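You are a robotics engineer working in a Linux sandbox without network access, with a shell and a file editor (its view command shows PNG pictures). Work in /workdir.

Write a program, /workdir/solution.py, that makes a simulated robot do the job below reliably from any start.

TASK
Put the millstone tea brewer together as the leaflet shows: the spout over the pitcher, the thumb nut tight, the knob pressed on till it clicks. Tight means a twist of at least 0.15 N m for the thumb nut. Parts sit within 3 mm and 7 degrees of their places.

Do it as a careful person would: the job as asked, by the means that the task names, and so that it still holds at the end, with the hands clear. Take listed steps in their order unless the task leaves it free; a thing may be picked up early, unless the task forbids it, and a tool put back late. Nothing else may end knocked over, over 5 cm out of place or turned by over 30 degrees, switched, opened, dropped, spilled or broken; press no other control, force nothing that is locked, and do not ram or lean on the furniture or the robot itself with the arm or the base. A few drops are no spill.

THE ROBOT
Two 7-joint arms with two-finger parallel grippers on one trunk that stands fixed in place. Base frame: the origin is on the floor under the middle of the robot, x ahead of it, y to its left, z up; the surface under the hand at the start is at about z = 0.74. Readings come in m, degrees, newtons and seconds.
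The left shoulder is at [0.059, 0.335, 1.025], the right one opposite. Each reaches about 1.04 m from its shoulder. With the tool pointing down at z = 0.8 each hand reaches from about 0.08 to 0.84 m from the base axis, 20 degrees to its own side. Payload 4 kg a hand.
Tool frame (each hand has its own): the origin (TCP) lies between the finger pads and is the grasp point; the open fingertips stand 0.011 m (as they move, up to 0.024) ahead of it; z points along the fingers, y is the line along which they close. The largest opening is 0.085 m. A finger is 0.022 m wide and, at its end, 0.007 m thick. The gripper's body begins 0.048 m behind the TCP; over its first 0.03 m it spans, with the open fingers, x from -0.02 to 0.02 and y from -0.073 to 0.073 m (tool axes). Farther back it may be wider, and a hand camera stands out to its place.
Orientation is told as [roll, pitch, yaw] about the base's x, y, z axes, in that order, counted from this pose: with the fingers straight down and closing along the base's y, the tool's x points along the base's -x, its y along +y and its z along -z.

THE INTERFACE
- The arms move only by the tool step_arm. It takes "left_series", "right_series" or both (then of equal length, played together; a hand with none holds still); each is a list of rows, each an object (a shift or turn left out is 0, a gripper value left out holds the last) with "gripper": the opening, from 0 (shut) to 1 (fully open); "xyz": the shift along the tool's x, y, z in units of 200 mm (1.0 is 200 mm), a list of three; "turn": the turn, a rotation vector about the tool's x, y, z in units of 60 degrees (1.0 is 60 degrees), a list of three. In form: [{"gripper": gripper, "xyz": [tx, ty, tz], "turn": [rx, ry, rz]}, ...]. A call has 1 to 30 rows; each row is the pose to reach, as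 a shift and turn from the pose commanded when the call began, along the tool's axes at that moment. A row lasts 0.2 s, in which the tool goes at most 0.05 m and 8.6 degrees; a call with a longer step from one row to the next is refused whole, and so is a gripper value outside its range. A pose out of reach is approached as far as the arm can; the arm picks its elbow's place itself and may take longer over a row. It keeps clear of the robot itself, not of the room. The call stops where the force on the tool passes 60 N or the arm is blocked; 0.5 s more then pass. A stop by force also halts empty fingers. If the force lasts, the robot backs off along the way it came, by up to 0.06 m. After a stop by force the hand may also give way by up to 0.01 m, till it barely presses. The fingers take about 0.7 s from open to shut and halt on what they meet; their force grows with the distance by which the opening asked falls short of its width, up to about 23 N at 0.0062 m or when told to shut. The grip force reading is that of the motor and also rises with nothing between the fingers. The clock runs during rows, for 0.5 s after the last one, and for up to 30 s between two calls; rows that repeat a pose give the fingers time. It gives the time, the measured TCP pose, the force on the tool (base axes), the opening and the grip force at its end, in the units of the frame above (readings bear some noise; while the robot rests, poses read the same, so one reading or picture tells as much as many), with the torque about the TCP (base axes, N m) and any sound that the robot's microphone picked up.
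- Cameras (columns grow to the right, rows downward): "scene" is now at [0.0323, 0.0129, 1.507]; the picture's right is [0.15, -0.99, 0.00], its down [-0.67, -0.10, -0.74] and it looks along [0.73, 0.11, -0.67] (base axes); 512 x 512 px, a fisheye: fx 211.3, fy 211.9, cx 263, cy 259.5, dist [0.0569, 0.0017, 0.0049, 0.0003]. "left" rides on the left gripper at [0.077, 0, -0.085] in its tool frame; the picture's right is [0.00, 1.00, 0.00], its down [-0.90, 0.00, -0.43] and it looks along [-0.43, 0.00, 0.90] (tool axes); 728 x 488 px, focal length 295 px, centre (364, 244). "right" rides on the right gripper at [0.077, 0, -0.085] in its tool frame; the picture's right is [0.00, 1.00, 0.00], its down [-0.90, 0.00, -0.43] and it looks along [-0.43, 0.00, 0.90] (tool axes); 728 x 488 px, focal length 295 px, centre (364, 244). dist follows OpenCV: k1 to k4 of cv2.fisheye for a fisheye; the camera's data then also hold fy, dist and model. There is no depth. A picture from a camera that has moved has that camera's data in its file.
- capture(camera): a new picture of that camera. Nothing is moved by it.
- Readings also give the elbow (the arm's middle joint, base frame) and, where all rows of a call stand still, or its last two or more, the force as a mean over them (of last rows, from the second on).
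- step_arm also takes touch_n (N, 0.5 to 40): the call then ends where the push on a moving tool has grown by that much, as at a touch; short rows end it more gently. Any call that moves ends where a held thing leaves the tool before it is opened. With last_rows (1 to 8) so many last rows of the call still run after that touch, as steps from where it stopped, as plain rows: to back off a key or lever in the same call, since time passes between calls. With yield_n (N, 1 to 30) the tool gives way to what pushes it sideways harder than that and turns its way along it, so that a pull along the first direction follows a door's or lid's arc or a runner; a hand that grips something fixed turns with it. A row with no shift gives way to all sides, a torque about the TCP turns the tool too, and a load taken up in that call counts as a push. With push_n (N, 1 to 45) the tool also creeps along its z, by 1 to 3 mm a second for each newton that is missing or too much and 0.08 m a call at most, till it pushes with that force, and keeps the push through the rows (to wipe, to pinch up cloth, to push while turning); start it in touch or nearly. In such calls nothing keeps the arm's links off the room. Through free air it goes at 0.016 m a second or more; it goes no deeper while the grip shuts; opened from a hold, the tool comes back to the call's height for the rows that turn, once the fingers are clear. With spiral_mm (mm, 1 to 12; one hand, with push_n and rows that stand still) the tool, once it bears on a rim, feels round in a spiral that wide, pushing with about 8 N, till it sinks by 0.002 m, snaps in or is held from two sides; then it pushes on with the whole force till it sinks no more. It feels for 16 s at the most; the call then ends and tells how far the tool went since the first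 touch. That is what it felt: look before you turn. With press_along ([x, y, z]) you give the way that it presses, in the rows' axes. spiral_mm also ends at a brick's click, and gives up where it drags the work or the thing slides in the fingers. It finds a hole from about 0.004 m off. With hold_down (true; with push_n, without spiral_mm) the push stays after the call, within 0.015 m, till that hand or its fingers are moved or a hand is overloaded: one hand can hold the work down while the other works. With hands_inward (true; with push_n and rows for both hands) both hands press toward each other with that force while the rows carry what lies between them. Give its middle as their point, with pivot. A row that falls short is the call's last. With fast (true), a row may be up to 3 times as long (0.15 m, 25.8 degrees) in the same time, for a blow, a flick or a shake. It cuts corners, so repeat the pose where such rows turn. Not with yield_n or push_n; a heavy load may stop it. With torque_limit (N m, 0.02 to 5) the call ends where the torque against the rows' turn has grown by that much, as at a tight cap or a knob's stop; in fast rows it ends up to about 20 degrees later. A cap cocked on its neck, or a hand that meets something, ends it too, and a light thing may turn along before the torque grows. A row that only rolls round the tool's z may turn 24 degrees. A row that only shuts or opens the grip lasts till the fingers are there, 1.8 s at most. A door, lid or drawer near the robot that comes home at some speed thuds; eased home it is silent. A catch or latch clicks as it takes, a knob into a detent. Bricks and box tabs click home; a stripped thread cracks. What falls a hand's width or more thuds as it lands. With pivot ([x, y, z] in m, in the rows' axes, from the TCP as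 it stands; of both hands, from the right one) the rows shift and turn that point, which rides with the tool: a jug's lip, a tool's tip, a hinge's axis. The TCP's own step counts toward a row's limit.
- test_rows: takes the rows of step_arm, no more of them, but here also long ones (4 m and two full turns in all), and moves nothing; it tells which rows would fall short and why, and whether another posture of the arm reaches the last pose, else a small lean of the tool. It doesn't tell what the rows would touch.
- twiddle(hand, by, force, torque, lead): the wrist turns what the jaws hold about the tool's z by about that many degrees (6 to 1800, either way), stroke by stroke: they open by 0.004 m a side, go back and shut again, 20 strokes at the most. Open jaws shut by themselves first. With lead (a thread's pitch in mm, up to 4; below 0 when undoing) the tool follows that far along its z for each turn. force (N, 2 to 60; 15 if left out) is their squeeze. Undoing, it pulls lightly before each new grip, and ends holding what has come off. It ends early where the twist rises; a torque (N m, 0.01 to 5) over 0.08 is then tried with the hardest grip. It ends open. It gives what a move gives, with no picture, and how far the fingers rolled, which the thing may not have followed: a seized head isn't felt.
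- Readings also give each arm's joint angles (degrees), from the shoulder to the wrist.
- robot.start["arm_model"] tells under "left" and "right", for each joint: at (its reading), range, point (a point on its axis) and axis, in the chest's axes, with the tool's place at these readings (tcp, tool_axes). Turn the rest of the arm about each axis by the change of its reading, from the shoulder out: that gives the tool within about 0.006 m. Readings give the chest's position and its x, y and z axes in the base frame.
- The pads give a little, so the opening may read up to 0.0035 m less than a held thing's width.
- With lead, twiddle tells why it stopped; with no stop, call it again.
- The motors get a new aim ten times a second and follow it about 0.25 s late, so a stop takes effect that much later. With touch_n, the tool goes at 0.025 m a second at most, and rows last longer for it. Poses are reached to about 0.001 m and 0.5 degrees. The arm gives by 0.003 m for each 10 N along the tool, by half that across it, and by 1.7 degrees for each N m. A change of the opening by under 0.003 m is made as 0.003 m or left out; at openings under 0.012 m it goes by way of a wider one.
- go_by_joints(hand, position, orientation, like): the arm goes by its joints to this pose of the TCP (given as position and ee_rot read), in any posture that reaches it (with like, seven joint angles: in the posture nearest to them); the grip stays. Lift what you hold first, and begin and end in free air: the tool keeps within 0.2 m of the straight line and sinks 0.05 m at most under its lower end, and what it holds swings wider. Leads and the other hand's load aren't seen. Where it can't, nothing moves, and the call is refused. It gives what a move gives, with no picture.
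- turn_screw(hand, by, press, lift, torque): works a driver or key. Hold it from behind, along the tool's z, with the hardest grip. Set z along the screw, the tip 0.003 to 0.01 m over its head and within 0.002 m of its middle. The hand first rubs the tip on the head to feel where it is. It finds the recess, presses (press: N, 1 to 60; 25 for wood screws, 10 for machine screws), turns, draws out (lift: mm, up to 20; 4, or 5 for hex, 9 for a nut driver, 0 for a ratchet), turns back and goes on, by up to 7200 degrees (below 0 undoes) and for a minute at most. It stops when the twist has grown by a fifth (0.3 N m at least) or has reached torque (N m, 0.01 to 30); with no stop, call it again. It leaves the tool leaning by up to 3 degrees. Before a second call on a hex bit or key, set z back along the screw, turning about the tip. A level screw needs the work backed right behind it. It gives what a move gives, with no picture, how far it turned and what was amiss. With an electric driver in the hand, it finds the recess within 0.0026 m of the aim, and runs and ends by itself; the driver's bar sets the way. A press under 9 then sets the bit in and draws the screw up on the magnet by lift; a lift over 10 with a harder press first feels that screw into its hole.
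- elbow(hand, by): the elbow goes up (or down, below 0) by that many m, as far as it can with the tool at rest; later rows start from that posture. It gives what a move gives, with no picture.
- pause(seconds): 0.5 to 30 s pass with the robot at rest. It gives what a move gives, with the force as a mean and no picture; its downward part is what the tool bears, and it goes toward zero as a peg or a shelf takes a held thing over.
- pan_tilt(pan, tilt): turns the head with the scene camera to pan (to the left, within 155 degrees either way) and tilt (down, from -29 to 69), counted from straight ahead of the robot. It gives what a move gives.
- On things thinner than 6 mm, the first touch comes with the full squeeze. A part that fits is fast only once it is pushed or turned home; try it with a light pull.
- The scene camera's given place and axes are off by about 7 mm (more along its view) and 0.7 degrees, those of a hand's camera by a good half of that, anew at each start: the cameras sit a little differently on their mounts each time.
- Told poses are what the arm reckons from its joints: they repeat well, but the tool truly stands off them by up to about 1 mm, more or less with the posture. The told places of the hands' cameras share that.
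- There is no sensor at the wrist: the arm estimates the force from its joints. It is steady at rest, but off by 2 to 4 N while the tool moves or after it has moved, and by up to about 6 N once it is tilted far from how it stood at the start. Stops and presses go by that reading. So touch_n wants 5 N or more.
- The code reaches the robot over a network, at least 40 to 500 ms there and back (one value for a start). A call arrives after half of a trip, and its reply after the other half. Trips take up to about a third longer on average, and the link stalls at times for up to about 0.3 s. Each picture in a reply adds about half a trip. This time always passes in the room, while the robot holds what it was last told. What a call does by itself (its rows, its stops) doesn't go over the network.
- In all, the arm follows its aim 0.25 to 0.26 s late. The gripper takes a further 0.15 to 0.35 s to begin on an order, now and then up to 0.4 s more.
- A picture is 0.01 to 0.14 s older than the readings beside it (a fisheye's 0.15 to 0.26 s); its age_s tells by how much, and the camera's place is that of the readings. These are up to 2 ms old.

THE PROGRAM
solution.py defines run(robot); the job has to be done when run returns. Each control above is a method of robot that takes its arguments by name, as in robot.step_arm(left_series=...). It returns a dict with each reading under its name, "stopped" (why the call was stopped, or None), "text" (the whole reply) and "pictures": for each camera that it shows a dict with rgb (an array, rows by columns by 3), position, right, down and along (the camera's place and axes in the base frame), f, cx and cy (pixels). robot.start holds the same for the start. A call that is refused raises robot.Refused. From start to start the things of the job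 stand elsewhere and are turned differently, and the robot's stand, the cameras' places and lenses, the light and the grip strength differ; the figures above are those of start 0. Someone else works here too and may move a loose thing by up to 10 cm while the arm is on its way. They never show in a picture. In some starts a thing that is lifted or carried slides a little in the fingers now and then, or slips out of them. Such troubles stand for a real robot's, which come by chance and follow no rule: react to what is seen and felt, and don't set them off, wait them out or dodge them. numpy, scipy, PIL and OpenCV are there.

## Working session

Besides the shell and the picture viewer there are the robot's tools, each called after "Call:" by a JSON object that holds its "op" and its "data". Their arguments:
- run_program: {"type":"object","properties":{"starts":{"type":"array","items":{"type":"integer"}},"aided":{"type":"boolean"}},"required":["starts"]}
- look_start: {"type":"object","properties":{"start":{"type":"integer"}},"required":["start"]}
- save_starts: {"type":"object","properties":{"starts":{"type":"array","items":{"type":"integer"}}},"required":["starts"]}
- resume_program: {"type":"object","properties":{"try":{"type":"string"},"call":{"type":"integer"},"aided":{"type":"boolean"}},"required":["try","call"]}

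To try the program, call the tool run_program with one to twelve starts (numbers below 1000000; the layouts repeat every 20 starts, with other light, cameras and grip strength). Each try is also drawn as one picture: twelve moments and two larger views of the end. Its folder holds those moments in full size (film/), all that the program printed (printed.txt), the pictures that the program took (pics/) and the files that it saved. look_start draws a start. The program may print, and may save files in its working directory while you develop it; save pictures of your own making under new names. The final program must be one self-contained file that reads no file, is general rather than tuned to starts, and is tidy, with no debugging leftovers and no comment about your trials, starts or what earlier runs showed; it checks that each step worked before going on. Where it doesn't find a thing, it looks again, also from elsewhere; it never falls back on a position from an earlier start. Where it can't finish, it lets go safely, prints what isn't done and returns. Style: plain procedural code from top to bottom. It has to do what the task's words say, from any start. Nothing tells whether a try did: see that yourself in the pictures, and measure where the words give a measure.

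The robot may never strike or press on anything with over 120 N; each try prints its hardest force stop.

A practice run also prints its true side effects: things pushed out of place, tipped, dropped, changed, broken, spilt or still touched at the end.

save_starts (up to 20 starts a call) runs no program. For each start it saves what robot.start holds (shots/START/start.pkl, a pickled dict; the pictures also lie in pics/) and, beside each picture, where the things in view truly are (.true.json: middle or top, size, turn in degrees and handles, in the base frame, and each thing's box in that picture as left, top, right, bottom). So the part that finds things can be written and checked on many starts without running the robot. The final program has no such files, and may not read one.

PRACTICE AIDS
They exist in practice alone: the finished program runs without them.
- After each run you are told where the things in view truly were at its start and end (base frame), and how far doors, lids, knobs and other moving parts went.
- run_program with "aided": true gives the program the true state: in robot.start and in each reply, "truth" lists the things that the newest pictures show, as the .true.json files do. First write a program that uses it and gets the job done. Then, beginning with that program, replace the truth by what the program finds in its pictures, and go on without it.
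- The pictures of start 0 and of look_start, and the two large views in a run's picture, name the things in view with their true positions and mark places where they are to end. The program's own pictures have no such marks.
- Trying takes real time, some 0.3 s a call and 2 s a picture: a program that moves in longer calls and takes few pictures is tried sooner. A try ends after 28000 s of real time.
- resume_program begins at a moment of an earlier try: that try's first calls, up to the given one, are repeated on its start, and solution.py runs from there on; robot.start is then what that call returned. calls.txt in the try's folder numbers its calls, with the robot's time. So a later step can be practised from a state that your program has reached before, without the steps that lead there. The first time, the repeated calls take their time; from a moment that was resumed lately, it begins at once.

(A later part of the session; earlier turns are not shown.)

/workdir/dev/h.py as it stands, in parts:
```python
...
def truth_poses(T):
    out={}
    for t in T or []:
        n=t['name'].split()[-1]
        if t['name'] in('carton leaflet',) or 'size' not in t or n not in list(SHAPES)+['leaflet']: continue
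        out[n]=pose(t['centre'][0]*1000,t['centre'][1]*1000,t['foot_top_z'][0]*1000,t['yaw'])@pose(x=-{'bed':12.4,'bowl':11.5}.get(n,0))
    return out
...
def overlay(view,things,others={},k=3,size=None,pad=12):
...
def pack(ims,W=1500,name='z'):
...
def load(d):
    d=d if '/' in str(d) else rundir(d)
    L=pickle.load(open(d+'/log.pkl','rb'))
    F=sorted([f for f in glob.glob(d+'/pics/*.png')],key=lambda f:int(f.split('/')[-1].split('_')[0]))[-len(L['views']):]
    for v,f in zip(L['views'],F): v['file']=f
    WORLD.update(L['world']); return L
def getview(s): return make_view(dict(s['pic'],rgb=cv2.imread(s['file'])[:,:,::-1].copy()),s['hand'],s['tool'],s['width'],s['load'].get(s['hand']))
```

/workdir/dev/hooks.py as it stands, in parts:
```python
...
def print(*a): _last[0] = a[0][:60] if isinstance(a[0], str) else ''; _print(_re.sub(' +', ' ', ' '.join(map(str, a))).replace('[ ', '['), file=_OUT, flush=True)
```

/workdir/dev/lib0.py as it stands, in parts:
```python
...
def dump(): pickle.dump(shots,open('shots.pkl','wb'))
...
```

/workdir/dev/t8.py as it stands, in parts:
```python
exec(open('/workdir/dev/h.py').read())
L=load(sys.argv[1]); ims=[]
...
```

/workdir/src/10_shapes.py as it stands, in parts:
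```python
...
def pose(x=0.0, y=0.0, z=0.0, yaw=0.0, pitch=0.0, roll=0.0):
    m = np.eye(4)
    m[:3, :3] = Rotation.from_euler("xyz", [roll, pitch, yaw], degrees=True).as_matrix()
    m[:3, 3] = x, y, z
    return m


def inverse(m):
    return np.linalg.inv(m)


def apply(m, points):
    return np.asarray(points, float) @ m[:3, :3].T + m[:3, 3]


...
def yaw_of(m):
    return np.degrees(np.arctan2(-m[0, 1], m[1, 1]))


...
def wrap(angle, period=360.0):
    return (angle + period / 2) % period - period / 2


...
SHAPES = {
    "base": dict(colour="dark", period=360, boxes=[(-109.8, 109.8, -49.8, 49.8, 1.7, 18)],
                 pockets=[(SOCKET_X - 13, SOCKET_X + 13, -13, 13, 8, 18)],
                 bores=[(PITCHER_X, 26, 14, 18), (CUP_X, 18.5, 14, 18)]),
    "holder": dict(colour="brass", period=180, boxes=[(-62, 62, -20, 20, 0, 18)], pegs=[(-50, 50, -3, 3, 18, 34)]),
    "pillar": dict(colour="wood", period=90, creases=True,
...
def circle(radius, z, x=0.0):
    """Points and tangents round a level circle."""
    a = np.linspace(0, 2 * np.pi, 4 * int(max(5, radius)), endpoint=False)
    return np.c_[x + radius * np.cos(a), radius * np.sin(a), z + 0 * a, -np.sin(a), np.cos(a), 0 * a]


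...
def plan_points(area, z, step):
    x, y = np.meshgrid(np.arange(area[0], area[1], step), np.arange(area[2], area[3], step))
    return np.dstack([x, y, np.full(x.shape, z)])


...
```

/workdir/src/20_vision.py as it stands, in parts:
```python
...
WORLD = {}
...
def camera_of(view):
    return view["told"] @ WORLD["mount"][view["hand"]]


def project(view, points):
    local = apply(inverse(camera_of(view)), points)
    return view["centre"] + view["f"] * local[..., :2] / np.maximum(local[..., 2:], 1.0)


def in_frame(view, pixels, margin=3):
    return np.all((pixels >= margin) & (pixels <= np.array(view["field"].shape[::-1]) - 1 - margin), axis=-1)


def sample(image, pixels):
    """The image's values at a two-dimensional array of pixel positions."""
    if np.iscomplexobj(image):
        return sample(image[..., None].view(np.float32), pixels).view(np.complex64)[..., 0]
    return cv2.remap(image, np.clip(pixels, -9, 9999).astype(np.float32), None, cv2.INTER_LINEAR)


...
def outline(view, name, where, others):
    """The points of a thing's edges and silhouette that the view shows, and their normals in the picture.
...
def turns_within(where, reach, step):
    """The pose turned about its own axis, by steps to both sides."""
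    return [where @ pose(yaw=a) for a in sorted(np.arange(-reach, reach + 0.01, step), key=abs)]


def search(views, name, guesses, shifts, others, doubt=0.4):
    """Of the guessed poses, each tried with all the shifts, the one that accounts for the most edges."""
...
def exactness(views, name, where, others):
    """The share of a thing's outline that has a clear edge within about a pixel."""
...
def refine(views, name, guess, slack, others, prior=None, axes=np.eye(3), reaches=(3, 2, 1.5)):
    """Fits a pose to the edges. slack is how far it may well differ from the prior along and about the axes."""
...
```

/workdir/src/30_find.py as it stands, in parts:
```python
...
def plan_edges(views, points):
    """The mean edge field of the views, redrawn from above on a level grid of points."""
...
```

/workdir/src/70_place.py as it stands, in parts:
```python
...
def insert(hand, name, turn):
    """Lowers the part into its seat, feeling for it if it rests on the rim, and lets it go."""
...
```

```bash
cd /workdir && cat src/70*.py dev/hooks.py dev/h.py dev/sum.sh dev/ed.py dev/mk.sh
```

```text
# ---------------------------------------------------------------- placing parts

def bring(hand, where, step, **options):
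    """Moves what the hand holds straight to that pose."""
    return move(hand, where @ inverse(WORLD["load"][hand]["grip"]), step, **options)


def draw_back(hand, name):
    """Opens the fingers a little and lifts them clear of the part."""
    set_opening(hand, max(width_of(hand), FITS[name]["width"] + 10))
    move(hand, backed(tool_of(hand), depth_of_grasp(tool_of(hand), name) + 22), 10)


def let_go(hand, where):
    name = WORLD["load"].pop(hand)["name"]
    WORLD["things"][name] = where
    draw_back(hand, name)


def free_place(hand):
    """A pose on the table for the held part, near by, with room round it now and later."""
    load, here = WORLD["load"][hand], held_pose(hand)
    name = load["name"]
    cloud = np.vstack([obstacles(WORLD["things"]), obstacles_at_turn_of(name)])
    low, rest = cloud[cloud[:, 2] < TABLE + 200, :2], footing(name, tool_of(hand), load["grip"])
    if rest is None:
        raise Trouble(f"the {name} can't be set down as it is held")

    def appeal(spot):
        room = np.linalg.norm(low - spot[:2], axis=1).min() - SHAPES[name]["radius"]
        spare = min(spare_reach(h, upright(*spot[:2], TABLE + z, 0)) for h in HANDS for z in (30, 130))
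        return min(room, 45) + 3 * min(room, 12) + min(spare, 20) / 4 - np.linalg.norm(spot[:2] - here[:2, 3]) / 25

    def worth(place):
        tool = place @ inverse(load["grip"])
        swing = abs(winding(hand, tool) - winding_now(hand))
        return merit(hand, raised(tool, 3), width_of(hand) + 10, cloud) + appeal(place[:3, 3]) / 2 - swing / 30

    spots = sorted(WORLD["spots"], key=appeal, reverse=True)[:40]
    place = max((pose(*spot[:2], yaw=yaw) @ rest for spot in spots for yaw in range(0, 360, 30)), key=worth)
    if worth(place) == -np.inf:
        raise Trouble(f"there is no room to set the {name} down")
    return place


def put_down(hand):
    """Sets the held part on a free spot of the table."""
    load, place = WORLD["load"][hand], free_place(hand)
    travel(hand, raised(place, 20) @ inverse(load["grip"]))
    check_grip(hand, look(hand))
    bring(hand, raised(place, 8), 8)
    bring(hand, raised(place, -1), 2, touch_n=6)
    let_go(hand, place)
    if tilt_of(place) > 6:
        lose(load["name"], fallen=True)


def aim(hand, name, turn):
    """Carries the part over its seat, measures both and lines it up just above. Returns the seat."""
    fit, load = FITS[name], WORLD["load"][hand]
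    hover = raised(seat_of(name) @ turn @ inverse(load["grip"]), fit["depth"] + 25)
    views = view_from_above(hand, hover) + view_from_hover(hand, hover)
    check_grip(hand, views[-1])
    if not relocate(views, fit["on"]):
        WORLD["base moved"] = True
        raise Trouble(f"the {fit['on']} is not where it was")
    seat = seat_of(name) @ turn
    for gap in (10, 6, 3):
        bring(hand, raised(seat, fit["depth"] + gap), 8)
    return seat


def insert(hand, name, turn):
    """Lowers the part into its seat, feeling for it if it rests on the rim, and lets it go."""
    for _ in range(3):
        rest = raised(aim(hand, name, turn), FITS[name].get("proud", 0))
        bring(hand, raised(rest, -1), 3, touch_n=6)
        dbg('down', offset(rest, held_pose(hand)))
        if offset(rest, held_pose(hand))[2] > 1.5:
            follow(hand, [tool_of(hand)] * 3, push_n=7, spiral_mm=2.5)
            dbg('spiral', offset(rest, held_pose(hand)))
        check_grip(hand, look(hand))
        if offset(rest, held_pose(hand))[2] < 2.0:
            return let_go(hand, rest)
        move(hand, raised(tool_of(hand), FITS[name]["depth"] + 10), 5)
    raise Trouble(f"the {name} does not go into its seat")


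def screw_down(hand, grasp):
    """Runs the nut down the stud and tightens it to well over the twist asked for, twice."""
    reach_for(hand, "nut", grasp)
    home, stops = seat_of("nut") @ grasp, 0
    for torque in [0.3] * 6 + [0.22] * 3:
        stopped = call("twiddle", hand=hand, by=700, force=20, torque=torque, lead=1.0)["stopped"] or ""
        stops = stops + 1 if "twist" in stopped else 0
        dbg('twiddle', offset(home, tool_of(hand)), stopped)
        if stops == 2 or "nothing" in stopped:
            break
        move(hand, upright(*home[:2, 3], max(tool_of(hand)[2, 3], home[2, 3]), yaw_of(tool_of(hand))))
    draw_back(hand, "nut")
    if stops < 2:
        raise Trouble("the nut does not come tight")


def press_home(hand, grasp):
    """Presses on the knob's top with the shut fingertips till it clicks."""
    where = WORLD["things"]["knob"]
    touching = upright(*apply(where, [0, 0, SHAPES["knob"]["height"] + reach_of_tips(0)]), yaw_of(where @ grasp))
    travel(hand, raised(touching, 20), 0)
    for force in (24, 32, 40):
        move(hand, raised(touching, 4), 8)
        heard = move(hand, raised(touching, -4 - 0.35 * force), 1.2, touch_n=force)["text"]
        heard += move(hand, raised(tool_of(hand), 30), 5)["text"]
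        if "snap" in heard or "click" in heard:
            return
    raise Trouble("the knob did not click")


def misfit(views, name):
    """How a part truly sits, as a step from its seat; None if it isn't seen there."""
    things, period, seat = WORLD["things"], SHAPES[name]["period"], seat_of(name)
    turned = yaw_of(things[name]) - yaw_of(seat)
    seat = seat @ pose(yaw=turned - wrap(turned, period) if period else turned)
    heights = {3, 6, FITS[name]["depth"], FITS[name].get("proud", 0)}
    guesses = turns_within(seat, 12.5 * bool(period), 2.5) + [raised(seat, z) for z in heights]
    found = best_fit(views, name, guesses, (5, 5, 3, 3, 3, 5 if period else 0.01), things, reaches=(4, 2.5, 1.5))
    dbg('inspect', name, offset(seat, found), support(views, name, found, things), te(name, found))
    return (seat, offset(seat, found)) if support(views, name, found, things) > 0.4 else (seat, None)


def is_seated(miss, proud=0.0):
    return (miss is not None and np.hypot(*miss[:2]) < 2.7 and -2 < miss[2] < proud + 2
            and np.hypot(*miss[3:5]) < 4.5 and abs(miss[5]) < 5)


def inspect(hand, name, proud=0.0):
    """Looks whether a part that was let go sits in its seat, and notes its pose."""
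    things = WORLD["things"]
    views = [look(hand)] + view_from_above(hand, tool_of(hand))
    seat, miss = misfit(views, name)
    if not is_seated(miss, proud):
        views = look_round(hand, seat, 110)
        seat, miss = misfit(views, name)
    if miss is None:
        lose(name, fallen=True)
        raise Trouble(f"the {name} is not in its seat")
    if not is_seated(miss, proud):
        things[name] = nudged(seat, miss)
        raise Trouble(f"the {name} does not sit right")
    things[name] = nudged(seat, [*miss[:2], np.clip(miss[2], 0, proud), 0, 0, miss[5]])
    relocate(views, name)


# ---------------------------------------------------------------- the job

def set_aside(name):
    """Moves a part to a free spot and rights it as far as one grasp allows. False if no hand can take it."""
    choice = plan_moving(name)
    if choice:
        pick(choice[0], name, choice[1])
        put_down(choice[0])
    return bool(choice)


def advance(name):
    """Brings a part to its seat, or at least to where that can be done from."""
    things, proud = WORLD["things"], FITS[name].get("proud", 0)
    find_what_moved(name)
    for other in loose_parts():
        if other != name and other in things and other not in WORLD["set aside"] and is_in_the_way(other):
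            WORLD["set aside"].add(other)
            set_aside(other)
            find_what_moved(name)
    choice = plan_mounting(name) if tilt_of(things[name]) < 6 else None
    if choice is None:
        if not set_aside(name):
            lose(name, fallen=True)
            raise Trouble(f"no hand can take the {name} from where it is")
        return
    hand, grasp, turn = choice
    if not (proud and is_seated(np.r_[offset(seat_of(name), things[name])[:3], 0, 0, 0], proud)):
        pick(hand, name, grasp)
        insert(hand, name, turn)
        inspect(hand, name, proud)
    if name == "nut":
        screw_down(hand, grasp)
    if name == "knob":
        press_home(hand, grasp)
    if proud:
        inspect(hand, name)
    WORLD["done"].append(name)


def lower_and_open(hand):
    """Lowers whatever is between the fingers till it rests on something, opens them and lifts them clear."""
    tool, width, cloud = tool_of(hand), max(width_of(hand), 0), obstacles(WORLD["things"])
    load = WORLD["load"].get(hand)
    if load:
        note_fall(hand)
    if WORLD["shut"][hand] and width > 2:
        steps = (raised(tool, -z) for z in range(4, 200, 4))
        way = list(takewhile(lambda m: can_stand(hand, m, hand_boxes(width), cloud, 2), steps))
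        follow(hand, [tool] + way, touch_n=6)
    if WORLD["shut"][hand]:
        set_opening(hand, width + 12)
    move(hand, at_height(tool_of(hand), max(tool[2, 3] + 30, TABLE + 130)), 10)


def recover():
    """After a step that went wrong: sets down what the hand still holds, and lifts it clear."""
    hand = WORLD["working"]
    if hand in WORLD["load"]:
        try:
            return put_down(hand)
        except Trouble as trouble:
            print(trouble)
    lower_and_open(hand)


def mount(name):
    """Keeps at a part till it is in its seat."""
    WORLD.update({"failed": [], "set aside": set()})
    for _ in range(9):
        try:
            advance(name)
        except Trouble as trouble:
            print(f"{trouble}; trying again")
            recover()
        if name in WORLD["done"]:
            return
    raise Stuck(f"the {name} could not be placed")


def shifted_parts():
    """Looks round the finished brewer and tells which of the parts in sight no longer sit right."""
    hand = WORLD["working"]
    views = look_round(hand, WORLD["things"]["bed"] @ pose(x=40), 170)
    return [name for name in ("cup", "pitcher", "bed", "bowl", "lid", "handle", "knob")
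            if not is_seated(misfit(views, name)[1])]


def run(robot):
    begin(robot)
    try:
        survey()
        for name in PARTS:
            mark(name)
            mount(name)
        for name in shifted_parts():
            WORLD["done"].remove(name)
            if name in ("cup", "handle"):
                lose(name, fallen=True)
                mount(name)
    except (Trouble, Stuck) as trouble:
        print(f"Stopped: {trouble}")
    try:
        if WORLD["working"] in WORLD["load"]:
            lower_and_open(WORLD["working"])
        make_room(None)
    except Trouble as trouble:
        print(trouble)
    undone = [name for name in PARTS if name not in WORLD["done"]]
    print("Not done: " + ", ".join(undone) if undone else "The brewer is put together.")


# ======== development hooks
import pickle as _pk, time as _time, traceback as _tb
np.set_printoptions(suppress=True, linewidth=200, precision=1)
_LOG = dict(views=[], calls=[], marks=[])
_TRUTH = {}
def _truth(r):
    for t in r.get('truth') or []:
        n = t['name'].split()[-1]
        if n in SHAPES and 'size' in t: _TRUTH[n] = t
_call = call
def call(control, **a):
    r = _call(control, **a); _truth(r); _LOG['n'] = _LOG.get('n', 0) + 1
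    if control == 'test_rows':
        if 'short' in r['text']: print('   #%d' % _LOG['n'], 'TEST', r['text'][:150])
        return r
    extra = [l for l in r['text'].split('\n') if not l.startswith(('left_', 'right_', 'chest', 'head', 'clock', 'left joints', 'right joints'))]
    _LOG['calls'].append((_LOG['n'], control, {k: v for k, v in a.items() if 'series' not in k}, {k: v for k, v in r.items() if k not in ('pictures',)}))
    if extra:
        h = WORLD['working'] or 'left'
        print('   #%d' % _LOG['n'], control, {k: v for k, v in a.items() if 'series' not in k}, r[h + '_position'], r[h + '_wrist_force'], r[h + '_wrist_torque'], r[h + '_grip_width'], ' | '.join(extra).replace("; the commanded pose now lies on the row's line, as far along as the tool got", '').replace('the force on the tool changed by as much as was asked', 'touch'))
    return r
def look(hand):
    call("pause", seconds=0.5)
    r = WORLD["robot"].capture(camera=hand); _truth(r); _LOG['n'] += 1
    pic = r["pictures"][hand]
    _LOG['views'].append(dict(n=_LOG['n'], pic={k: v for k, v in pic.items() if k != 'rgb'}, hand=hand, tool=tool_of(hand), width=width_of(hand), truth=r.get('truth'),
        tag='<'.join(f.name for f in _tb.extract_stack()[-2:-5:-1]), things=dict(WORLD['things']), load={h: dict(l) for h, l in WORLD['load'].items()}, mount=dict(WORLD['mount']), done=list(WORLD['done'])))
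    return make_view(pic, hand, tool_of(hand), width_of(hand), WORLD["load"].get(hand))
def dbg(*a):
    print('#%d v%d' % (_LOG.get('n', 0), len(_LOG['views']) - 1), *[np.r_[x[:3, 3], yaw_of(x), tilt_of(x)] if getattr(x, 'shape', 0) == (4, 4) else round(float(x), 2) if isinstance(x, (float, np.floating)) else x for x in a])
def tr(*names):
    return ' '.join('T:%s %s y%.0f t%.0f' % (n, np.round(1000*np.r_[t['centre'][:2], t['foot_top_z'][0]]).astype(int), t['yaw'], t['tilt']) for n in names for t in [_TRUTH.get(n)] if t)
def te(n, w):
    t = _TRUTH.get(n)
    if not t: return ''
    b = SHAPES[n]['bounds']
    return 'TE %s t%.0f y%.0f' % (1000 * np.array(t['centre']) - apply(w, (b[0::2] + b[1::2]) / 2 * [n != 'pitcher', 1, 1]), t['tilt'], wrap(t['yaw'] - yaw_of(w), SHAPES[n]['period'] or 1e-3))
def mark(tag):
    _LOG['marks'].append((tag, _LOG.get('n', 0), _pk.dumps({k: v for k, v in WORLD.items() if k not in ('robot', 'last')}))); dbg('MARK', tag, WORLD['last']['clock'])
_run = run
def run(robot):
    _truth(robot.start); t = _time.time()
    try: _run(robot)
    except Exception as e: print(_tb.format_exc()); _print('EXC', repr(e))
    finally:
        _LOG['world'] = {k: v for k, v in WORLD.items() if k not in ('robot', 'last')}
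        _pk.dump(_LOG, open('log.pkl', 'wb')); _OUT.close(); _print('real', round(_time.time() - t), 'cpu', round(_time.process_time()), 'done', len(WORLD['done']), _last[0])
_OUT = open('dbg.txt', 'w'); _print = print
import re as _re
_last = ['']
def print(*a): _last[0] = a[0][:60] if isinstance(a[0], str) else ''; _print(_re.sub(' +', ' ', ' '.join(map(str, a))).replace('[ ', '['), file=_OUT, flush=True)
import glob,pickle,time,sys
for f in sorted(glob.glob('/workdir/src/*.py')): exec(compile(open(f).read(),f,'exec'))
np.set_printoptions(suppress=True,linewidth=200,precision=2)
for s in SHAPES.values(): prepare_shape(s)
WORLD['mount']={h:np.eye(4) for h in HANDS}
def truth_poses(T):
    out={}
    for t in T or []:
        n=t['name'].split()[-1]
        if t['name'] in('carton leaflet',) or 'size' not in t or n not in list(SHAPES)+['leaflet']: continue
        out[n]=pose(t['centre'][0]*1000,t['centre'][1]*1000,t['foot_top_z'][0]*1000,t['yaw'])@pose(x=-{'bed':12.4,'bowl':11.5}.get(n,0))
    return out
def shot_view(s):
    m=np.eye(4); m[:3,:3]=s['pose'][1]; m[:3,3]=s['pose'][0]*1000
    return make_view(s['pic'],s['hand'],m,s['width']*1000)
def overlay(view,things,others={},k=3,size=None,pad=12):
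    O=[(n,)+outline(view,n,w,{**others,**things}) for n,w in things.items()]
    px=np.vstack([project(view,apply(w,SHAPES[n]['hull'])) for n,w in things.items()])
    lo=np.clip(px.min(0)-pad,0,[700,460]).astype(int); hi=np.clip(px.max(0)+pad,lo+20,[728,488]).astype(int)
    if size: k=size/max(hi-lo)
    m=cv2.resize((255*(view['rgb'][lo[1]:hi[1],lo[0]:hi[0],::-1]/255)**.75).astype('u1'),None,fx=k,fy=k,interpolation=cv2.INTER_CUBIC)
    for n,P,N in O:
        if not len(P): continue
        p=project(view,P); a=agreement(view,p[None],N)[0]
        for q,g in zip(p,a): cv2.circle(m,tuple(np.round(((q-lo+.5)*k-.5)*8).astype(int).tolist()),6 if k>1.5 else 1,(0,255,0) if g>.4 else (0,0,255),-1,cv2.LINE_8,3)
    return m[::-1,::-1].copy()
def pack(ims,W=1500,name='z'):
    rows=[[]]
    for m in ims:
        if sum(q.shape[1] for q in rows[-1])+m.shape[1]>W: rows.append([])
        rows[-1].append(m)
    out=[]
    for r in rows:
        o=np.zeros((max(q.shape[0] for q in r),W,3),'u1'); x=0
        for q in r: o[:q.shape[0],x:x+q.shape[1]]=q; x+=q.shape[1]
        out.append(o)
    cv2.imwrite(f'/workdir/pics/{name}.png',np.vstack(out))
def dbg(*a): print(*[np.r_[x[:3, 3], yaw_of(x), tilt_of(x)] if getattr(x, 'shape', 0) == (4, 4) else round(float(x), 2) if isinstance(x, (float, np.floating)) else x for x in a])
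def rundir(k): return glob.glob(f'/workdir/runs/{int(k):03d}_*')[0]
def load(d):
    d=d if '/' in str(d) else rundir(d)
    L=pickle.load(open(d+'/log.pkl','rb'))
    F=sorted([f for f in glob.glob(d+'/pics/*.png')],key=lambda f:int(f.split('/')[-1].split('_')[0]))[-len(L['views']):]
    for v,f in zip(L['views'],F): v['file']=f
    WORLD.update(L['world']); return L
def getview(s): return make_view(dict(s['pic'],rgb=cv2.imread(s['file'])[:,:,::-1].copy()),s['hand'],s['tool'],s['width'],s['load'].get(s['hand']))
#!/bin/bash
# troubles of a batch
for d in $(ls -d /workdir/runs/$1_* | sort -V); do echo "== ${d##*_}"; grep -h "again\|heard\|left the\|leaves\|spiral \[\|ot done\|blocked\|reach" $d/dbg.txt | sed -e 's/; trying again//; s/step_arm {[^}]*} \[[^]]*\] \[[^]]*\] \[[^]]*\]//' | uniq -c | sed 's/^ *1 //; s/^ *//' | cut -c1-${2:-150} | tr '\n' ';'; echo; done
def sub(f,*pairs):
    import glob
    f=glob.glob(f'/workdir/src/{f}*.py')[0] if '/' not in f else f
    s=open(f).read()
    for a,b in zip(pairs[::2],pairs[1::2]):
        assert s.count(a)==1,(s.count(a),a)
        s=s.replace(a,b)
    open(f,'w').write(s)
def fn(f,name,text):
    import glob,re
    f=glob.glob(f'/workdir/src/{f}*.py')[0]
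    s=open(f).read()
    m=re.search(r'^def '+name+r'\(.*?(?=\n\n\n|\n*\Z)',s,re.S|re.M); assert m,name
    s=s[:m.start()]+text.strip('\n')+s[m.end():] if text.strip() else s[:m.start()].rstrip('\n')+s[m.end():]
    open(f,'w').write(s)
#!/bin/bash
cd /workdir; cat src/*.py "$@" dev/hooks.py > solution.py && python3 -c "import ast;ast.parse(open('solution.py').read())"
```

```bash
cd /workdir && ls runs | tr '\n' ' '; echo; for d in runs/01[568]_*; do echo "== $d"; grep -h "relocate pitcher\|inspect pitcher\|check pitcher" $d/dbg.txt | sed 's/.*\(relocate\|inspect\|check\) pitcher.*TE/\1/' | tr '\n' ';'; echo; done
```

```text
002_start1 003_start17 004_start17 005_start17 006_start17 007_start17 008_start17 009_start17 010_start17 011_start0 011_start1 011_start6 012_start3 013_start2 013_start4 013_start7 013_start8 014_start1 015_start0 015_start1 015_start10 015_start11 015_start12 015_start13 015_start14 015_start17 015_start19 015_start5 015_start6 015_start9 016_start0 017_start15 017_start16 017_start18 017_start2 017_start3 017_start4 017_start7 017_start8 018_start12 
== runs/015_start0
#89 v22 relocate pitcher [663.7 418.7 740.1 -158.8 0. ] 0.81 [-0.5 -1. 0.7];check [0.4 -0.4 -0.2] t0 y-1;#114 v27 relocate pitcher [464.2 -26.3 740.1 -114.4 0. ] 0.82 [0.6 -0.2 0. ];check [-0.2 -0.5 0.3] t0 y2;check [0.4 -0.6 -0.1] t0 y3;#140 v33 inspect pitcher [0.6 -0.6 -0.9 -1.3 -0. -1.6] 0.67 T:pitcher [611 224 754] y-4 t0;#140 v33 relocate pitcher [611.1 224.8 754. -6. 0. ] 0.61 [0.8 -0.1 -0. ];
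== runs/015_start1
#69 v18 relocate pitcher [415.8 168.1 740.2 -61.6 0. ] 0.81 [0.4 -0.2 -0.1];check [0.3 -0. 0.8] t0 y1;check [-0.4 0.1 -0.5] t0 y1;#95 v24 inspect pitcher [0.3 0. -0. 0.8 -0.3 -1.2] 0.68 T:pitcher [527 27 754] y-125 t0;#95 v24 relocate pitcher [527.4 26.9 754. -126.3 0. ] 0.66 [0.7 -0.2 0.1];
== runs/015_start10
#71 v18 relocate pitcher [652.6 264.9 740.1 -133.2 0. ] 0.76 [-1.4 -0.9 -1. ];check [1.1 -0.3 -0.1] t0 y-1;check [1.3 -0.9 -0.2] t0 y-1;#97 v24 inspect pitcher [1.9 -0.4 -1.6 0.3 -1.3 5.3] 0.61 T:pitcher [556 6 754] y-175 t0;#97 v24 relocate pitcher [554.8 6.8 754. -173. 0. ] 0.57 [-0.1 -0.4 0.7];
== runs/015_start11
#91 v22 relocate pitcher [555.2 294.8 740.1 1.4 0. ] 0.81 [-0.6 0. -1. ];check [-0.4 -0.6 -0.1] t0 y0;check [-0.3 -0. -0.7] t1 y1;#118 v28 inspect pitcher [1. -0.4 -0.1 -0.2 -0.1 -1.2] 0.62 T:pitcher [439 79 754] y174 t0;#118 v28 relocate pitcher [439.8 79.3 754. 173. 0. ] 0.63 [1. -0.4 -0. ];
== runs/015_start12
#89 v22 relocate pitcher [552.1 128.3 740.1 176.9 0. ] 0.81 [-0.6 -0.1 1. ];check [-0.8 0.8 -0. ] t0 y0;check [-0.3 0.3 -0.2] t0 y0;#115 v28 inspect pitcher [-0.2 -0.1 1. 0.4 -0.7 -4.4] 0.64 T:pitcher [443 -34 754] y-178 t0;#115 v28 relocate pitcher [442.9 -34.6 754. -179.2 0. ] 0.61 [-0.6 -0.1 -1.1];
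== runs/015_start13
#69 v18 relocate pitcher [416.4 265.9 740.2 158.5 0. ] 0.73 [0. -0.2 -0.9];check [0.1 0.2 0.1] t0 y1;check [0.7 -0.5 -0.2] t0 y1;#95 v24 inspect pitcher [0.8 0.2 -0.3 0.4 -0.2 -2.6] 0.59 T:pitcher [407 82 754] y-177 t0;#95 v24 relocate pitcher [406.9 82.7 754. -178.6 0. ] 0.59 [0.7 -0.2 -1.1];
== runs/015_start14
#71 v18 relocate pitcher [479. 166.4 740.2 -22.9 0. ] 0.84 [3.1 1.1 2.1];check [-0.5 -0.2 -0.1] t0 y4;check [-0.4 -1.1 -1.2] t1 y3;#98 v24 inspect pitcher [-1.2 -0.4 0.5 -0.7 0.3 -3.5] 0.64 T:pitcher [413 -12 754] y-177 t0;#98 v24 relocate pitcher [413.4 -10.7 754. -179.8 0. ] 0.68 [-1.5 -0.2 0.2];
== runs/015_start17
#89 v22 relocate pitcher [575.3 344.2 740.3 171.2 0. ] 0.86 [-0.1 -0.2 -1.2];check [-0.4 -1.2 -0.6] t0 y-1;check [0.4 0.4 -0.4] t1 y-1;#115 v28 inspect pitcher [0.2 0.1 2. 0.3 -0.6 -2.5] 0.66 T:pitcher [516 139 754] y179 t0;#115 v28 relocate pitcher [516.1 139.5 754. -178.9 0. ] 0.65 [0.9 0.2 1.1];
== runs/015_start19
#89 v22 relocate pitcher [594.2 348.3 740.2 -44.2 0. ] 0.68 [-0.9 -0.2 -0.7];check [-0.6 -0.2 -0.1] t0 y1;check [0.4 -0. -0.1] t0 y1;#116 v28 inspect pitcher [0.9 0.9 -0.6 1.4 -0.6 -1.5] 0.57 T:pitcher [529 137 754] y180 t0;#116 v28 relocate pitcher [530.5 137.2 754. 178.6 0. ] 0.56 [0.9 -0.6 -0.1];
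== runs/015_start5
#90 v22 relocate pitcher [498.6 305.9 740.2 6.1 0. ] 0.75 [0.2 0. -0.5];check [-0.3 -0.2 0.1] t0 y-2;check [-0.1 -0.1 -0. ] t0 y-2;#117 v28 inspect pitcher [-0.1 0.1 -0.2 0. 0.5 1.6] 0.67 T:pitcher [467 130 754] y-180 t0;#117 v28 relocate pitcher [467.4 129.3 754. -177.3 0. ] 0.66 [0.1 0.1 1.2];
== runs/015_start6
#68 v18 relocate pitcher [502.4 273.6 740.1 120.9 0. ] 0.85 [-0.1 -0.1 1. ];check [0.8 -0.4 -0. ] t0 y1;check [-0.1 0.7 -0.2] t0 y1;#94 v24 inspect pitcher [0.9 -1.8 0.6 -1.9 -0.6 -4.2] 0.68 T:pitcher [458 12 754] y177 t0;#94 v24 relocate pitcher [458.4 12.3 754. 175.8 0. ] 0.69 [0.6 0.2 -0.2];
== runs/015_start9

== runs/016_start0

== runs/018_start12
relocate [-0. -0.3 -0.2] t0 y-1;check [0.1 0.1 0.4] t0 y-1;check [-0.2 0.4 0.2] t0 y-1;inspect [0.2 0.9 -1.1] t0 y4;inspect [0.1 0.5 1. ] t0 y-2;relocate [0.2 0.4 0. ] t0 y-2;inspect [0.3 0.8 0.3] t0 y-10;
```

```bash
cd /workdir && grep -h "inspect\|twiddle \[" runs/018_*/dbg.txt | cut -c1-200
```

```text
#124 v24 inspect pillar [0.3 -0.2 0.6 -0.1 0. 1.2] 0.66 TE [-0.3 0.2 -0.6] t0 y0
#161 v32 inspect pitcher [0.2 0. 1.1 0.9 -0.2 -5.3] 0.64 TE [0.2 0.9 -1.1] t0 y4
#177 v36 inspect pitcher [0.5 0.3 -1. 0.4 -0.5 0.7] 0.68 TE [0.1 0.5 1. ] t0 y-2
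#241 v50 inspect cup [0.2 0.2 1.1 0.2 0.2 -0. ] 0.9 TE [-0.1 0.2 -1.1] t0 y-0
#278 v58 inspect bed [0.3 -0. 0.7 0.2 -0.3 0.2] 0.8 TE [-0.2 0.2 -0.8] t0 y0
#315 v66 inspect washer [0.1 0.1 -0.4 -0.5 0.7 0. ] 0.83 TE [0.1 0.2 -0.2] t0 y-0
#352 v74 inspect nut [0.3 -0.3 6.7 0.5 0.1 -0. ] 0.83 TE [-0.1 -0.4 -1.7] t0 y-0
#364 v76 twiddle [0.2 0.6 4.8 -0.2 -0.4 -110.9] 
#366 v76 twiddle [-1.2 0.5 4.6 -0.2 -0.1 -90.7] 
#368 v76 twiddle [0.3 0. 4.3 0.2 0.8 -70.6] 
#370 v76 twiddle [0.2 0.4 4.6 -0.1 0.4 23.6] the twist at the wrist rose to the torque asked for
#372 v76 twiddle [0.1 -0.7 5. 0.1 0. 14.2] the twist at the wrist rose to the torque asked for
#380 v78 inspect nut [0.5 0.5 0.1 1.4 -0.8 -0. ] 0.86 TE [-0.3 -0.1 -1.1] t0 y0
#417 v86 inspect bowl [1.2 -0.8 1.1 -0.4 -0.6 -0.4] 0.79 TE [-0.4 -0.2 -0.9] t0 y0
#454 v94 inspect basket [1.6 -1.1 0.9 -0.6 -1.5 0. ] 0.73 TE [-0.6 -0.2 -1.4] t0 y0
#491 v102 inspect lid [0.5 -0.4 0.1 -0.4 -0.6 0. ] 0.72 TE [-0.2 -0. -0.1] t0 y0
#528 v110 inspect handle [0.6 -1.1 0.3 -0.9 0.1 -0. ] 0.72 TE [0.2 0.1 -1.1] t0 y0
#565 v118 inspect knob [-0.5 -0.6 3.5 -0.7 0.7 0. ] 0.62 TE [-0. 0.6 -2.5] t0 y-0
#581 v122 inspect knob [0. -0.2 3.4 -1.3 0.1 -0. ] 0.7 TE [-0.4 0.1 -2.4] t0 y0
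#620 v130 inspect knob [-1.4 0. 1.4 -0.5 -1. 0. ] 0.63 TE [0.3 -0.2 -0.4] t0 y0
#631 v132 inspect knob [-0.7 -0. 1.1 -0.4 -1.3 -0. ] 0.57 TE [-0.3 -0.1 -1. ] t0 y0
#647 v136 inspect cup [-0.1 -0.1 0.9 -0.3 0.4 0. ] 0.86 TE [0.1 0.4 -0.9] t0 y-0
#647 v136 inspect pitcher [0.2 0.1 -0.3 0.9 -0.7 8.7] 0.63 TE [0.3 0.8 0.3] t0 y-10
#647 v136 inspect bed [0.2 -0.5 1.7 0.5 1.4 0.3] 0.7 TE [-0.4 0.7 -1.5] t0 y0
#647 v136 inspect bowl [1.1 -0.9 1.9 0. -1. -0.2] 0.64 TE [-0.1 0.2 -1.7] t0 y0
#647 v136 inspect lid [-0.4 -0.3 0.4 0.1 -0.9 0. ] 0.75 TE [-0.2 0.1 -0.4] t0 y-0
#647 v136 inspect handle [1.1 -0.6 0.7 0.3 -0.1 -0. ] 0.66 TE [-0.2 0.1 -1.5] t0 y0
#647 v136 inspect knob [-0.7 0. 0.6 -0.3 -0.6 0. ] 0.73 TE [-0.5 -0.1 -0.6] t0 y-0
```

```bash
cd /workdir && cat dev/t8.py; cat > dev/t20.py <<'EOF'
import sys; sys.path.insert(0,'/workdir/dev')
from h import *
ims=[]
for d,ks in (('runs/018_start12',None),('runs/015_start10',None)):
    L=load(d)
    for i,s in enumerate(L['views']):
        T=truth_poses(s['truth'])
        if 'pitcher' not in T: continue
        WORLD['mount']=L['world']['mount']
        v=getview(s)
        dist=np.linalg.norm(camera_of(v)[:3,3]-T['pitcher'][:3,3]-[0,0,48])
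        px=project(v,apply(T['pitcher'],[[26,0,48]]))
        if dist<175 and in_frame(v,px,30)[0] and len(ims)<20 and ('pitcher' not in s['done']):
            m=overlay(v,{'pitcher':T['pitcher']},size=290)
            P=project(v,apply(T['pitcher'],SHAPES['pitcher']['hull']))
            lo=np.clip(P.min(0)-12,0,[700,460]).astype(int); hi=np.clip(P.max(0)+12,lo+20,[728,488]).astype(int); k=290/max(hi-lo)
            m=cv2.resize((255*(v['rgb'][lo[1]:hi[1],lo[0]:hi[0],::-1]/255)**.6).astype('u1'),None,fx=k,fy=k,interpolation=cv2.INTER_CUBIC)[::-1,::-1].copy()
            cv2.putText(m,str(i),(3,14),0,.5,(0,0,255)); ims.append(m)
pack(ims)
EOF
python3 dev/t20.py
```

```text
exec(open('/workdir/dev/h.py').read())
L=load(sys.argv[1]); ims=[]
for k in map(int,sys.argv[2:]):
    m=cv2.imread(L['views'][k]['file'])[::-1,::-1][20:340,214:514]
    m=(255*(m/255)**.75).astype('u1').copy(); cv2.putText(m,str(k),(5,310),0,.6,(0,0,255),2); ims.append(m)
pack(ims)
```

View /workdir/pics/z.png

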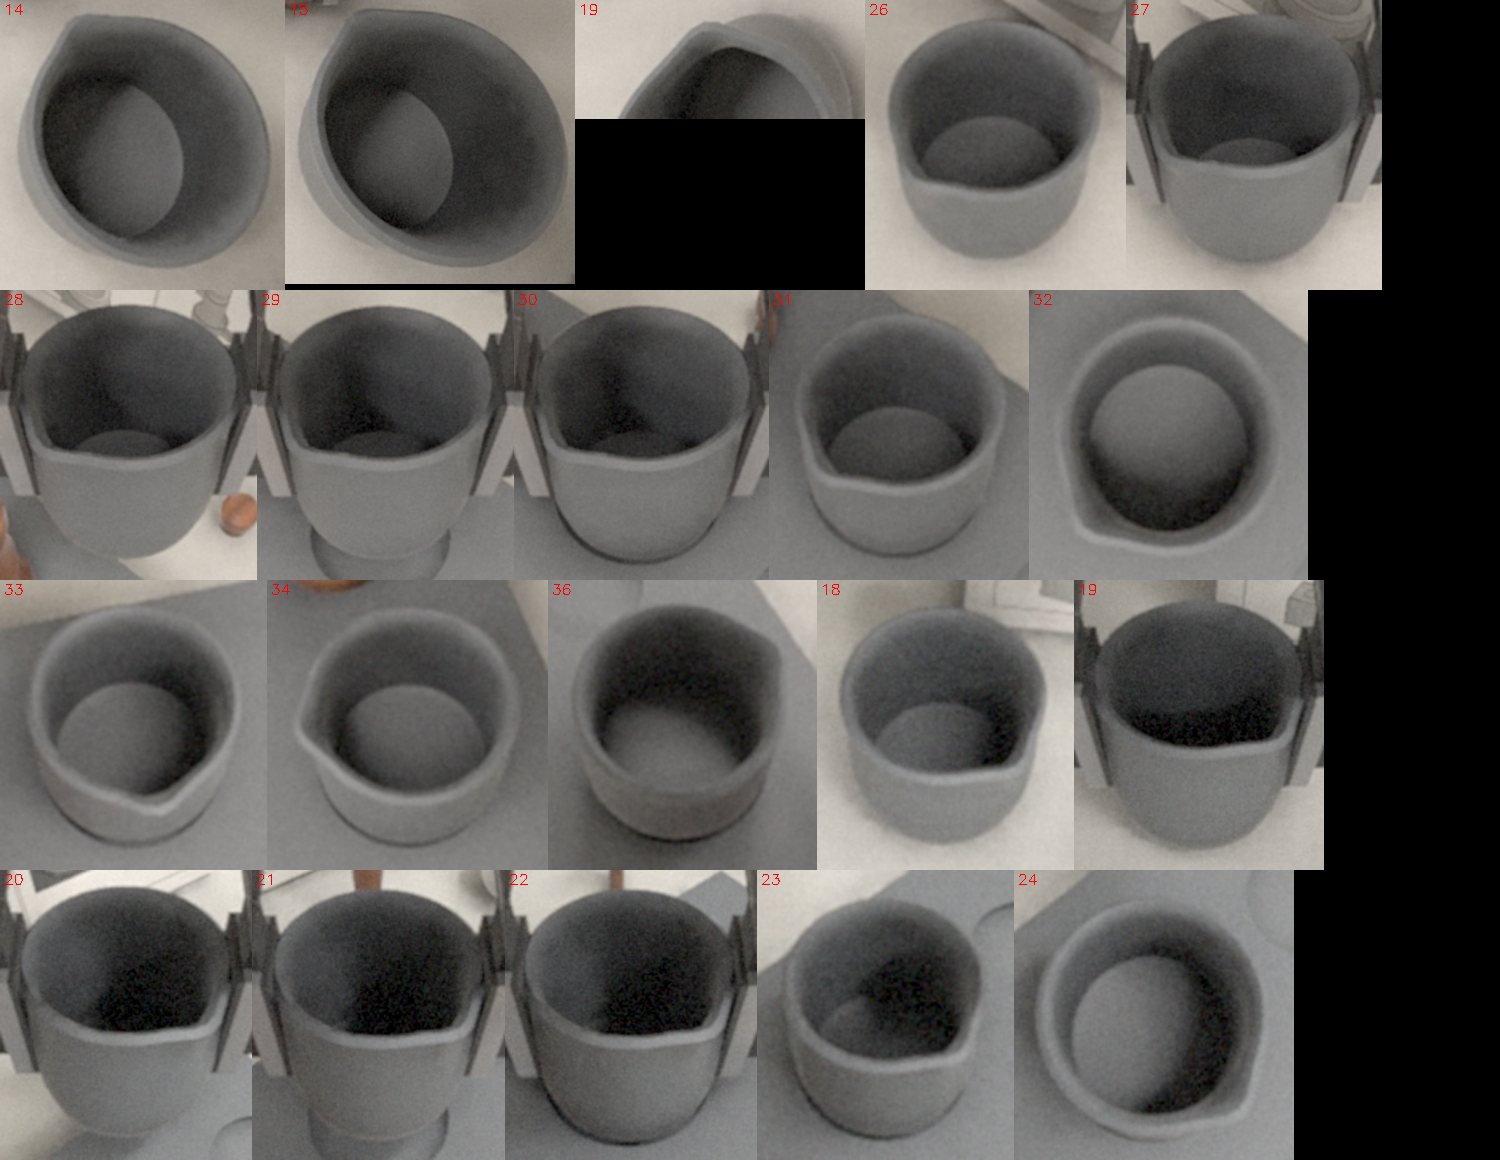

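```bash
cd /workdir && cat > dev/t21.py <<'EOF'
import sys; sys.path.insert(0,'/workdir/dev')
from h import *
# rectify the rim plane of the pitcher in its own frame and average the edge strength
acc=0;n=0; ims=[]
cases=[]
for d in sorted(glob.glob('runs/015_*'))+['runs/018_start12']:
    try: L=load(d)
    except Exception as e: continue
    WORLD['mount']=L['world']['mount']
    for i,s in enumerate(L['views']):
        T=truth_poses(s['truth'])
        if 'pitcher' not in T: continue
        cam=1000*np.array(s['pic']['position'])
        dist=np.linalg.norm(cam-T['pitcher'][:3,3]-[0,0,48])
        if dist<260 and not s['load']:
            v=getview(s)
            px=project(v,apply(T['pitcher'],[[26,0,48]]))
            if in_frame(v,px,30)[0] and len(outline(v,'pitcher',T['pitcher'],{k:w for k,w in T.items() if k in SHAPES})[0])>200:
                cases.append((d,i,s,L['world']['mount'],{k:w for k,w in T.items() if k in SHAPES},dist))
pickle.dump(cases,open('/tmp/pitch.pkl','wb')); print(len(cases))
pts=plan_points((5,35,-22,22),48,0.1)
for d,i,s,m,T,dist in cases:
    if dist>190: continue
    WORLD['mount']=m; v=getview(s)
    w=refine([v],'pitcher',T['pitcher'],(3,3,.2,.01,.01,.01),T)
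    e=apply(inverse(w),camera_of(v)[:3,3])
    g=sample(v['image'][...,0],project(v,apply(w,pts)))
    if np.hypot(e[0]-15,e[1])<45:
        g=(g-g.mean())/g.std(); acc=acc+g; n+=1
        if len(ims)<9: ims.append(np.clip(128+50*g,0,255).astype('u1'))
ims.append(np.clip(128+70*acc/n,0,255).astype('u1')); print(n)
out=[]
P=SHAPES['pitcher']['points']; P=P[P[:,2]>47]
for m in ims:
    m=cv2.cvtColor(m,cv2.COLOR_GRAY2BGR)
    for p in P: cv2.circle(m,(int((p[0]-5)*10),int((p[1]+22)*10)),2,(0,0,255),-1)
    out.append(m)
pack(out)
EOF
time python3 dev/t21.py
```

```text
159
9
real	0m22.433s
user	0m21.813s
sys	0m0.772s
```

View /workdir/pics/z.png

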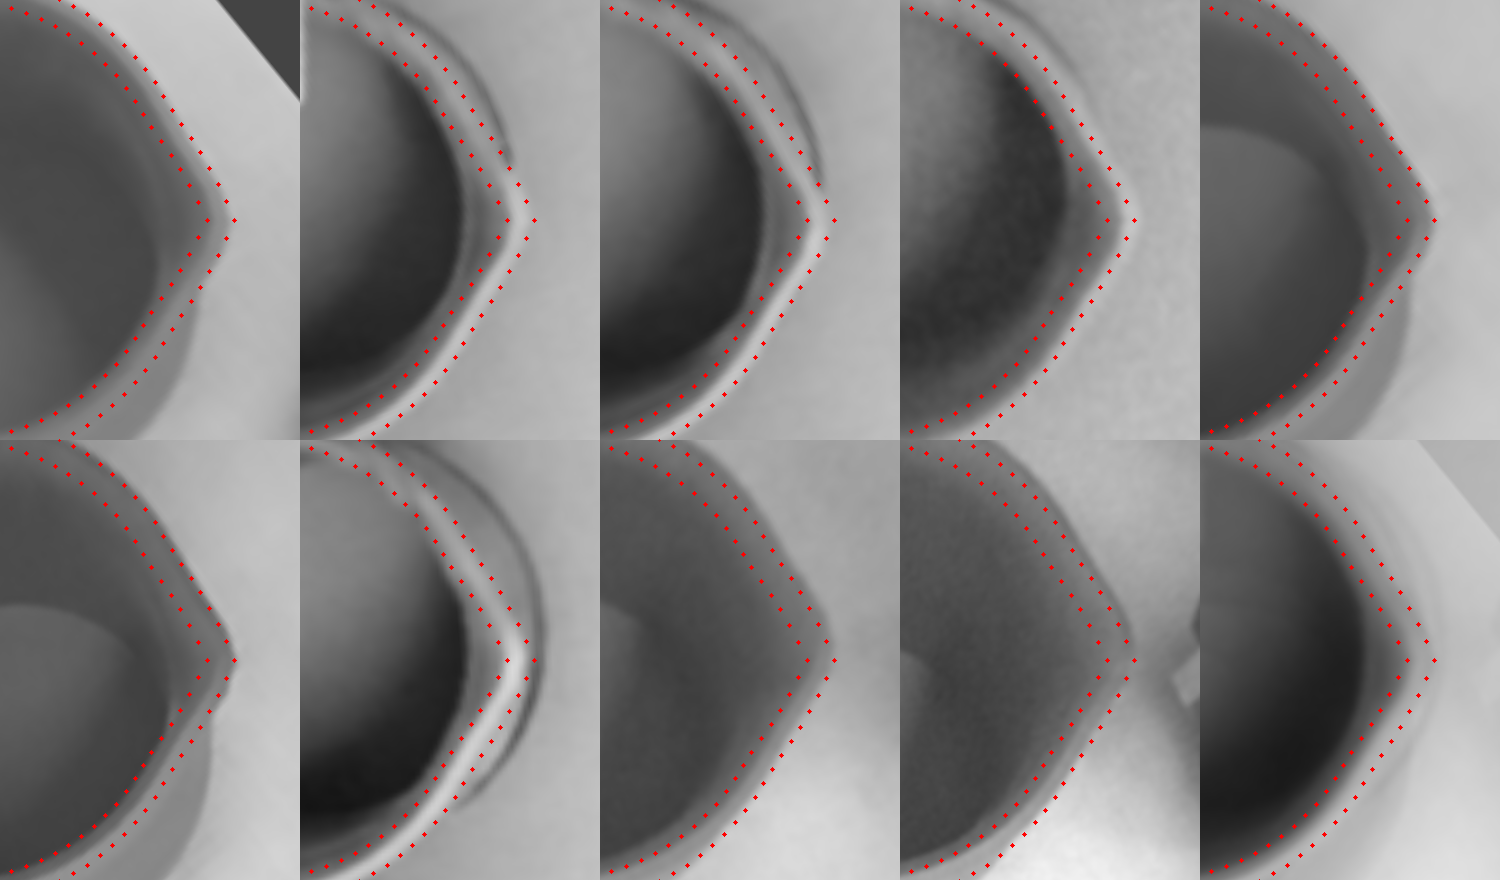

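```bash
cd /workdir && cat > dev/t22.py <<'EOF'
import sys; sys.path.insert(0,'/workdir/dev')
from h import *
cases=pickle.load(open('/tmp/pitch.pkl','rb')); rng=np.random.default_rng(0); R=[]
for d,i,s,m,T,dist in cases[::2]:
    WORLD['mount']=m; v=getview(s); t=T['pitcher']
    g=t@pose(*rng.normal(0,.7,2),0,rng.uniform(-6,6))
    w=refine([v],'pitcher',g,(5,5,3,3,3,.01),T,reaches=(4,2.5,1.5))
    w0=refine([v],'pitcher',g,(5,5,.2,.01,.01,.01),T,reaches=(4,2.5,1.5))
    r=[]
    for w in (w,w0):
        ys=turns_within(w,15,1)
        a=search([v],'pitcher',ys,np.zeros((1,3)),T)
        b=max(ys,key=lambda m:exactness([v],'pitcher',m,T))
        c=refine([v],'pitcher',b,(1,1,.2,.01,.01,5),T,reaches=(2,1.5))
        c2=refine([v],'pitcher',a,(1,1,.2,.01,.01,5),T,reaches=(2,1.5))
        e=refine([v],'pitcher',w,(1,1,.2,.01,.01,20),T,reaches=(4,3,3,2,2,1.5))
        r+=[wrap(yaw_of(x)-yaw_of(t)) for x in (a,b,c,c2,e)]
    R.append([dist,t[2,3]>745]+r)
R=np.array(R)
for lo,hi in((0,180),(180,300)):
  for on in (0,1):
    E=np.abs(R[(R[:,0]>lo)&(R[:,0]<hi)&(R[:,1]==on),2:]); print(lo,on,len(E),'\n rms',np.sqrt((E**2).mean(0)),'\n max',E.max(0))
EOF
time python3 dev/t22.py
```

```text
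0 0 13 
 rms [1.68 2.67 2.43 1.63 3.35 3.68 4.81 4.68 3.72 3.74] 
 max [ 3.52  5.52  5.05  4.15 11.36  8.13 11.9  10.76  7.78  9.98]
0 1 16 
 rms [4.76 3.47 3.46 4.97 3.53 3.99 5.37 5.   3.46 3.81] 
 max [10.38  7.27  8.18 12.09  8.7   9.38 17.01 16.08  9.26  7.8 ]
180 0 12 
 rms [1.87 4.27 4.05 1.65 3.22 2.55 3.88 3.66 2.44 2.92] 
 max [3.32 9.72 9.32 3.9  6.91 5.49 9.75 9.29 5.44 6.71]
180 1 39 
 rms [3.97 7.75 7.72 3.95 4.19 5.45 6.55 6.43 5.39 5.13] 
 max [ 8.75 17.98 17.34  9.43 12.12 17.16 17.16 16.99 16.93 15.07]
real	0m31.017s
user	0m31.085s
sys	0m0.124s
```

```bash
cd /workdir && cat > dev/t22.py <<'EOF'
import sys; sys.path.insert(0,'/workdir/dev')
from h import *
def lip_turned(views, where, W=22, lo=22.0, hi=29.5, step=0.4):
    points = plan_points((-30, 30, -30, 30), 48, step)
    spot = points @ [1, 1j, 0]
    slant = (plan_edges(views, apply(where, points)) * np.exp(-2j * np.angle(spot))).imag
    ring=(abs(spot)>lo)&(abs(spot)<hi); spot=spot[ring]; slant=slant[ring]
    def score(yaw):
        off = wrap(np.angle(spot, deg=True) - yaw)
        band = abs(abs(spot) - 23.4 - 3.7*np.clip(1-abs(off)/28.6,0,1)**1.5) < 2.3
        return (slant * band * np.tanh(off / 3) * np.clip(1 - (off / W)**2, 0, 1)).sum()
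    return where @ pose(yaw=max(np.arange(-180, 180, 0.5), key=score))
cases=pickle.load(open('/tmp/pitch.pkl','rb')); rng=np.random.default_rng(0); R=[]
for d,i,s,m,T,dist in cases[::2]:
    WORLD['mount']=m; v=getview(s); t=T['pitcher']
    g=t@pose(*rng.normal(0,.7,2),0,rng.uniform(-6,6))
    w=refine([v],'pitcher',g,(5,5,.2,.01,.01,.01),T,reaches=(4,2.5,1.5))
    r=[wrap(yaw_of(x)-yaw_of(t)) for x in (lip_turned([v],w),lip_turned([v],w,15),lip_turned([v],w,28),lip_turned([v],w,step=.7),lip_turned([v],t),lip_turned([v],t,step=.7))]
    R.append([dist,t[2,3]>745]+r)
R=np.array(R)
for lo,hi in((0,180),(180,300)):
  for on in (0,1):
    E=np.abs(R[(R[:,0]>lo)&(R[:,0]<hi)&(R[:,1]==on),2:]); print(lo,on,len(E),'\n med',np.median(E,0),'\n 90',np.percentile(E,90,axis=0),'\n max',E.max(0))
EOF
time python3 dev/t22.py
```

```text
0 0 13 
 med [1.53 1.45 1.53 1.87 1.5  2.  ] 
 90 [2.01 3.85 2.01 3.47 3.5  3.4 ] 
 max [ 2.81 96.31  2.81  4.31  3.5   7.5 ]
0 1 16 
 med [1.68 2.51 1.68 2.18 1.25 1.75] 
 90 [ 34.15  86.4   96.4  125.27 118.   115.75] 
 max [134.69 135.21 134.69 134.19 131.5  132.5 ]
180 0 12 
 med [0.64 0.5  1.39 0.93 1.   1.75] 
 90 [4.16 4.61 3.32 4.51 3.4  4.8 ] 
 max [  6.75   6.75   6.75   7.25   5.   113.5 ]
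180 1 39 
 med [2.46 2.66 2.24 3.16 2.   2.  ] 
 90 [ 60.64 111.    65.16  65.12  64.5   66.8 ] 
 max [130.57 133.53 131.57 130.07 129.   122.  ]
real	1m2.509s
user	1m0.309s
sys	0m0.127s
```

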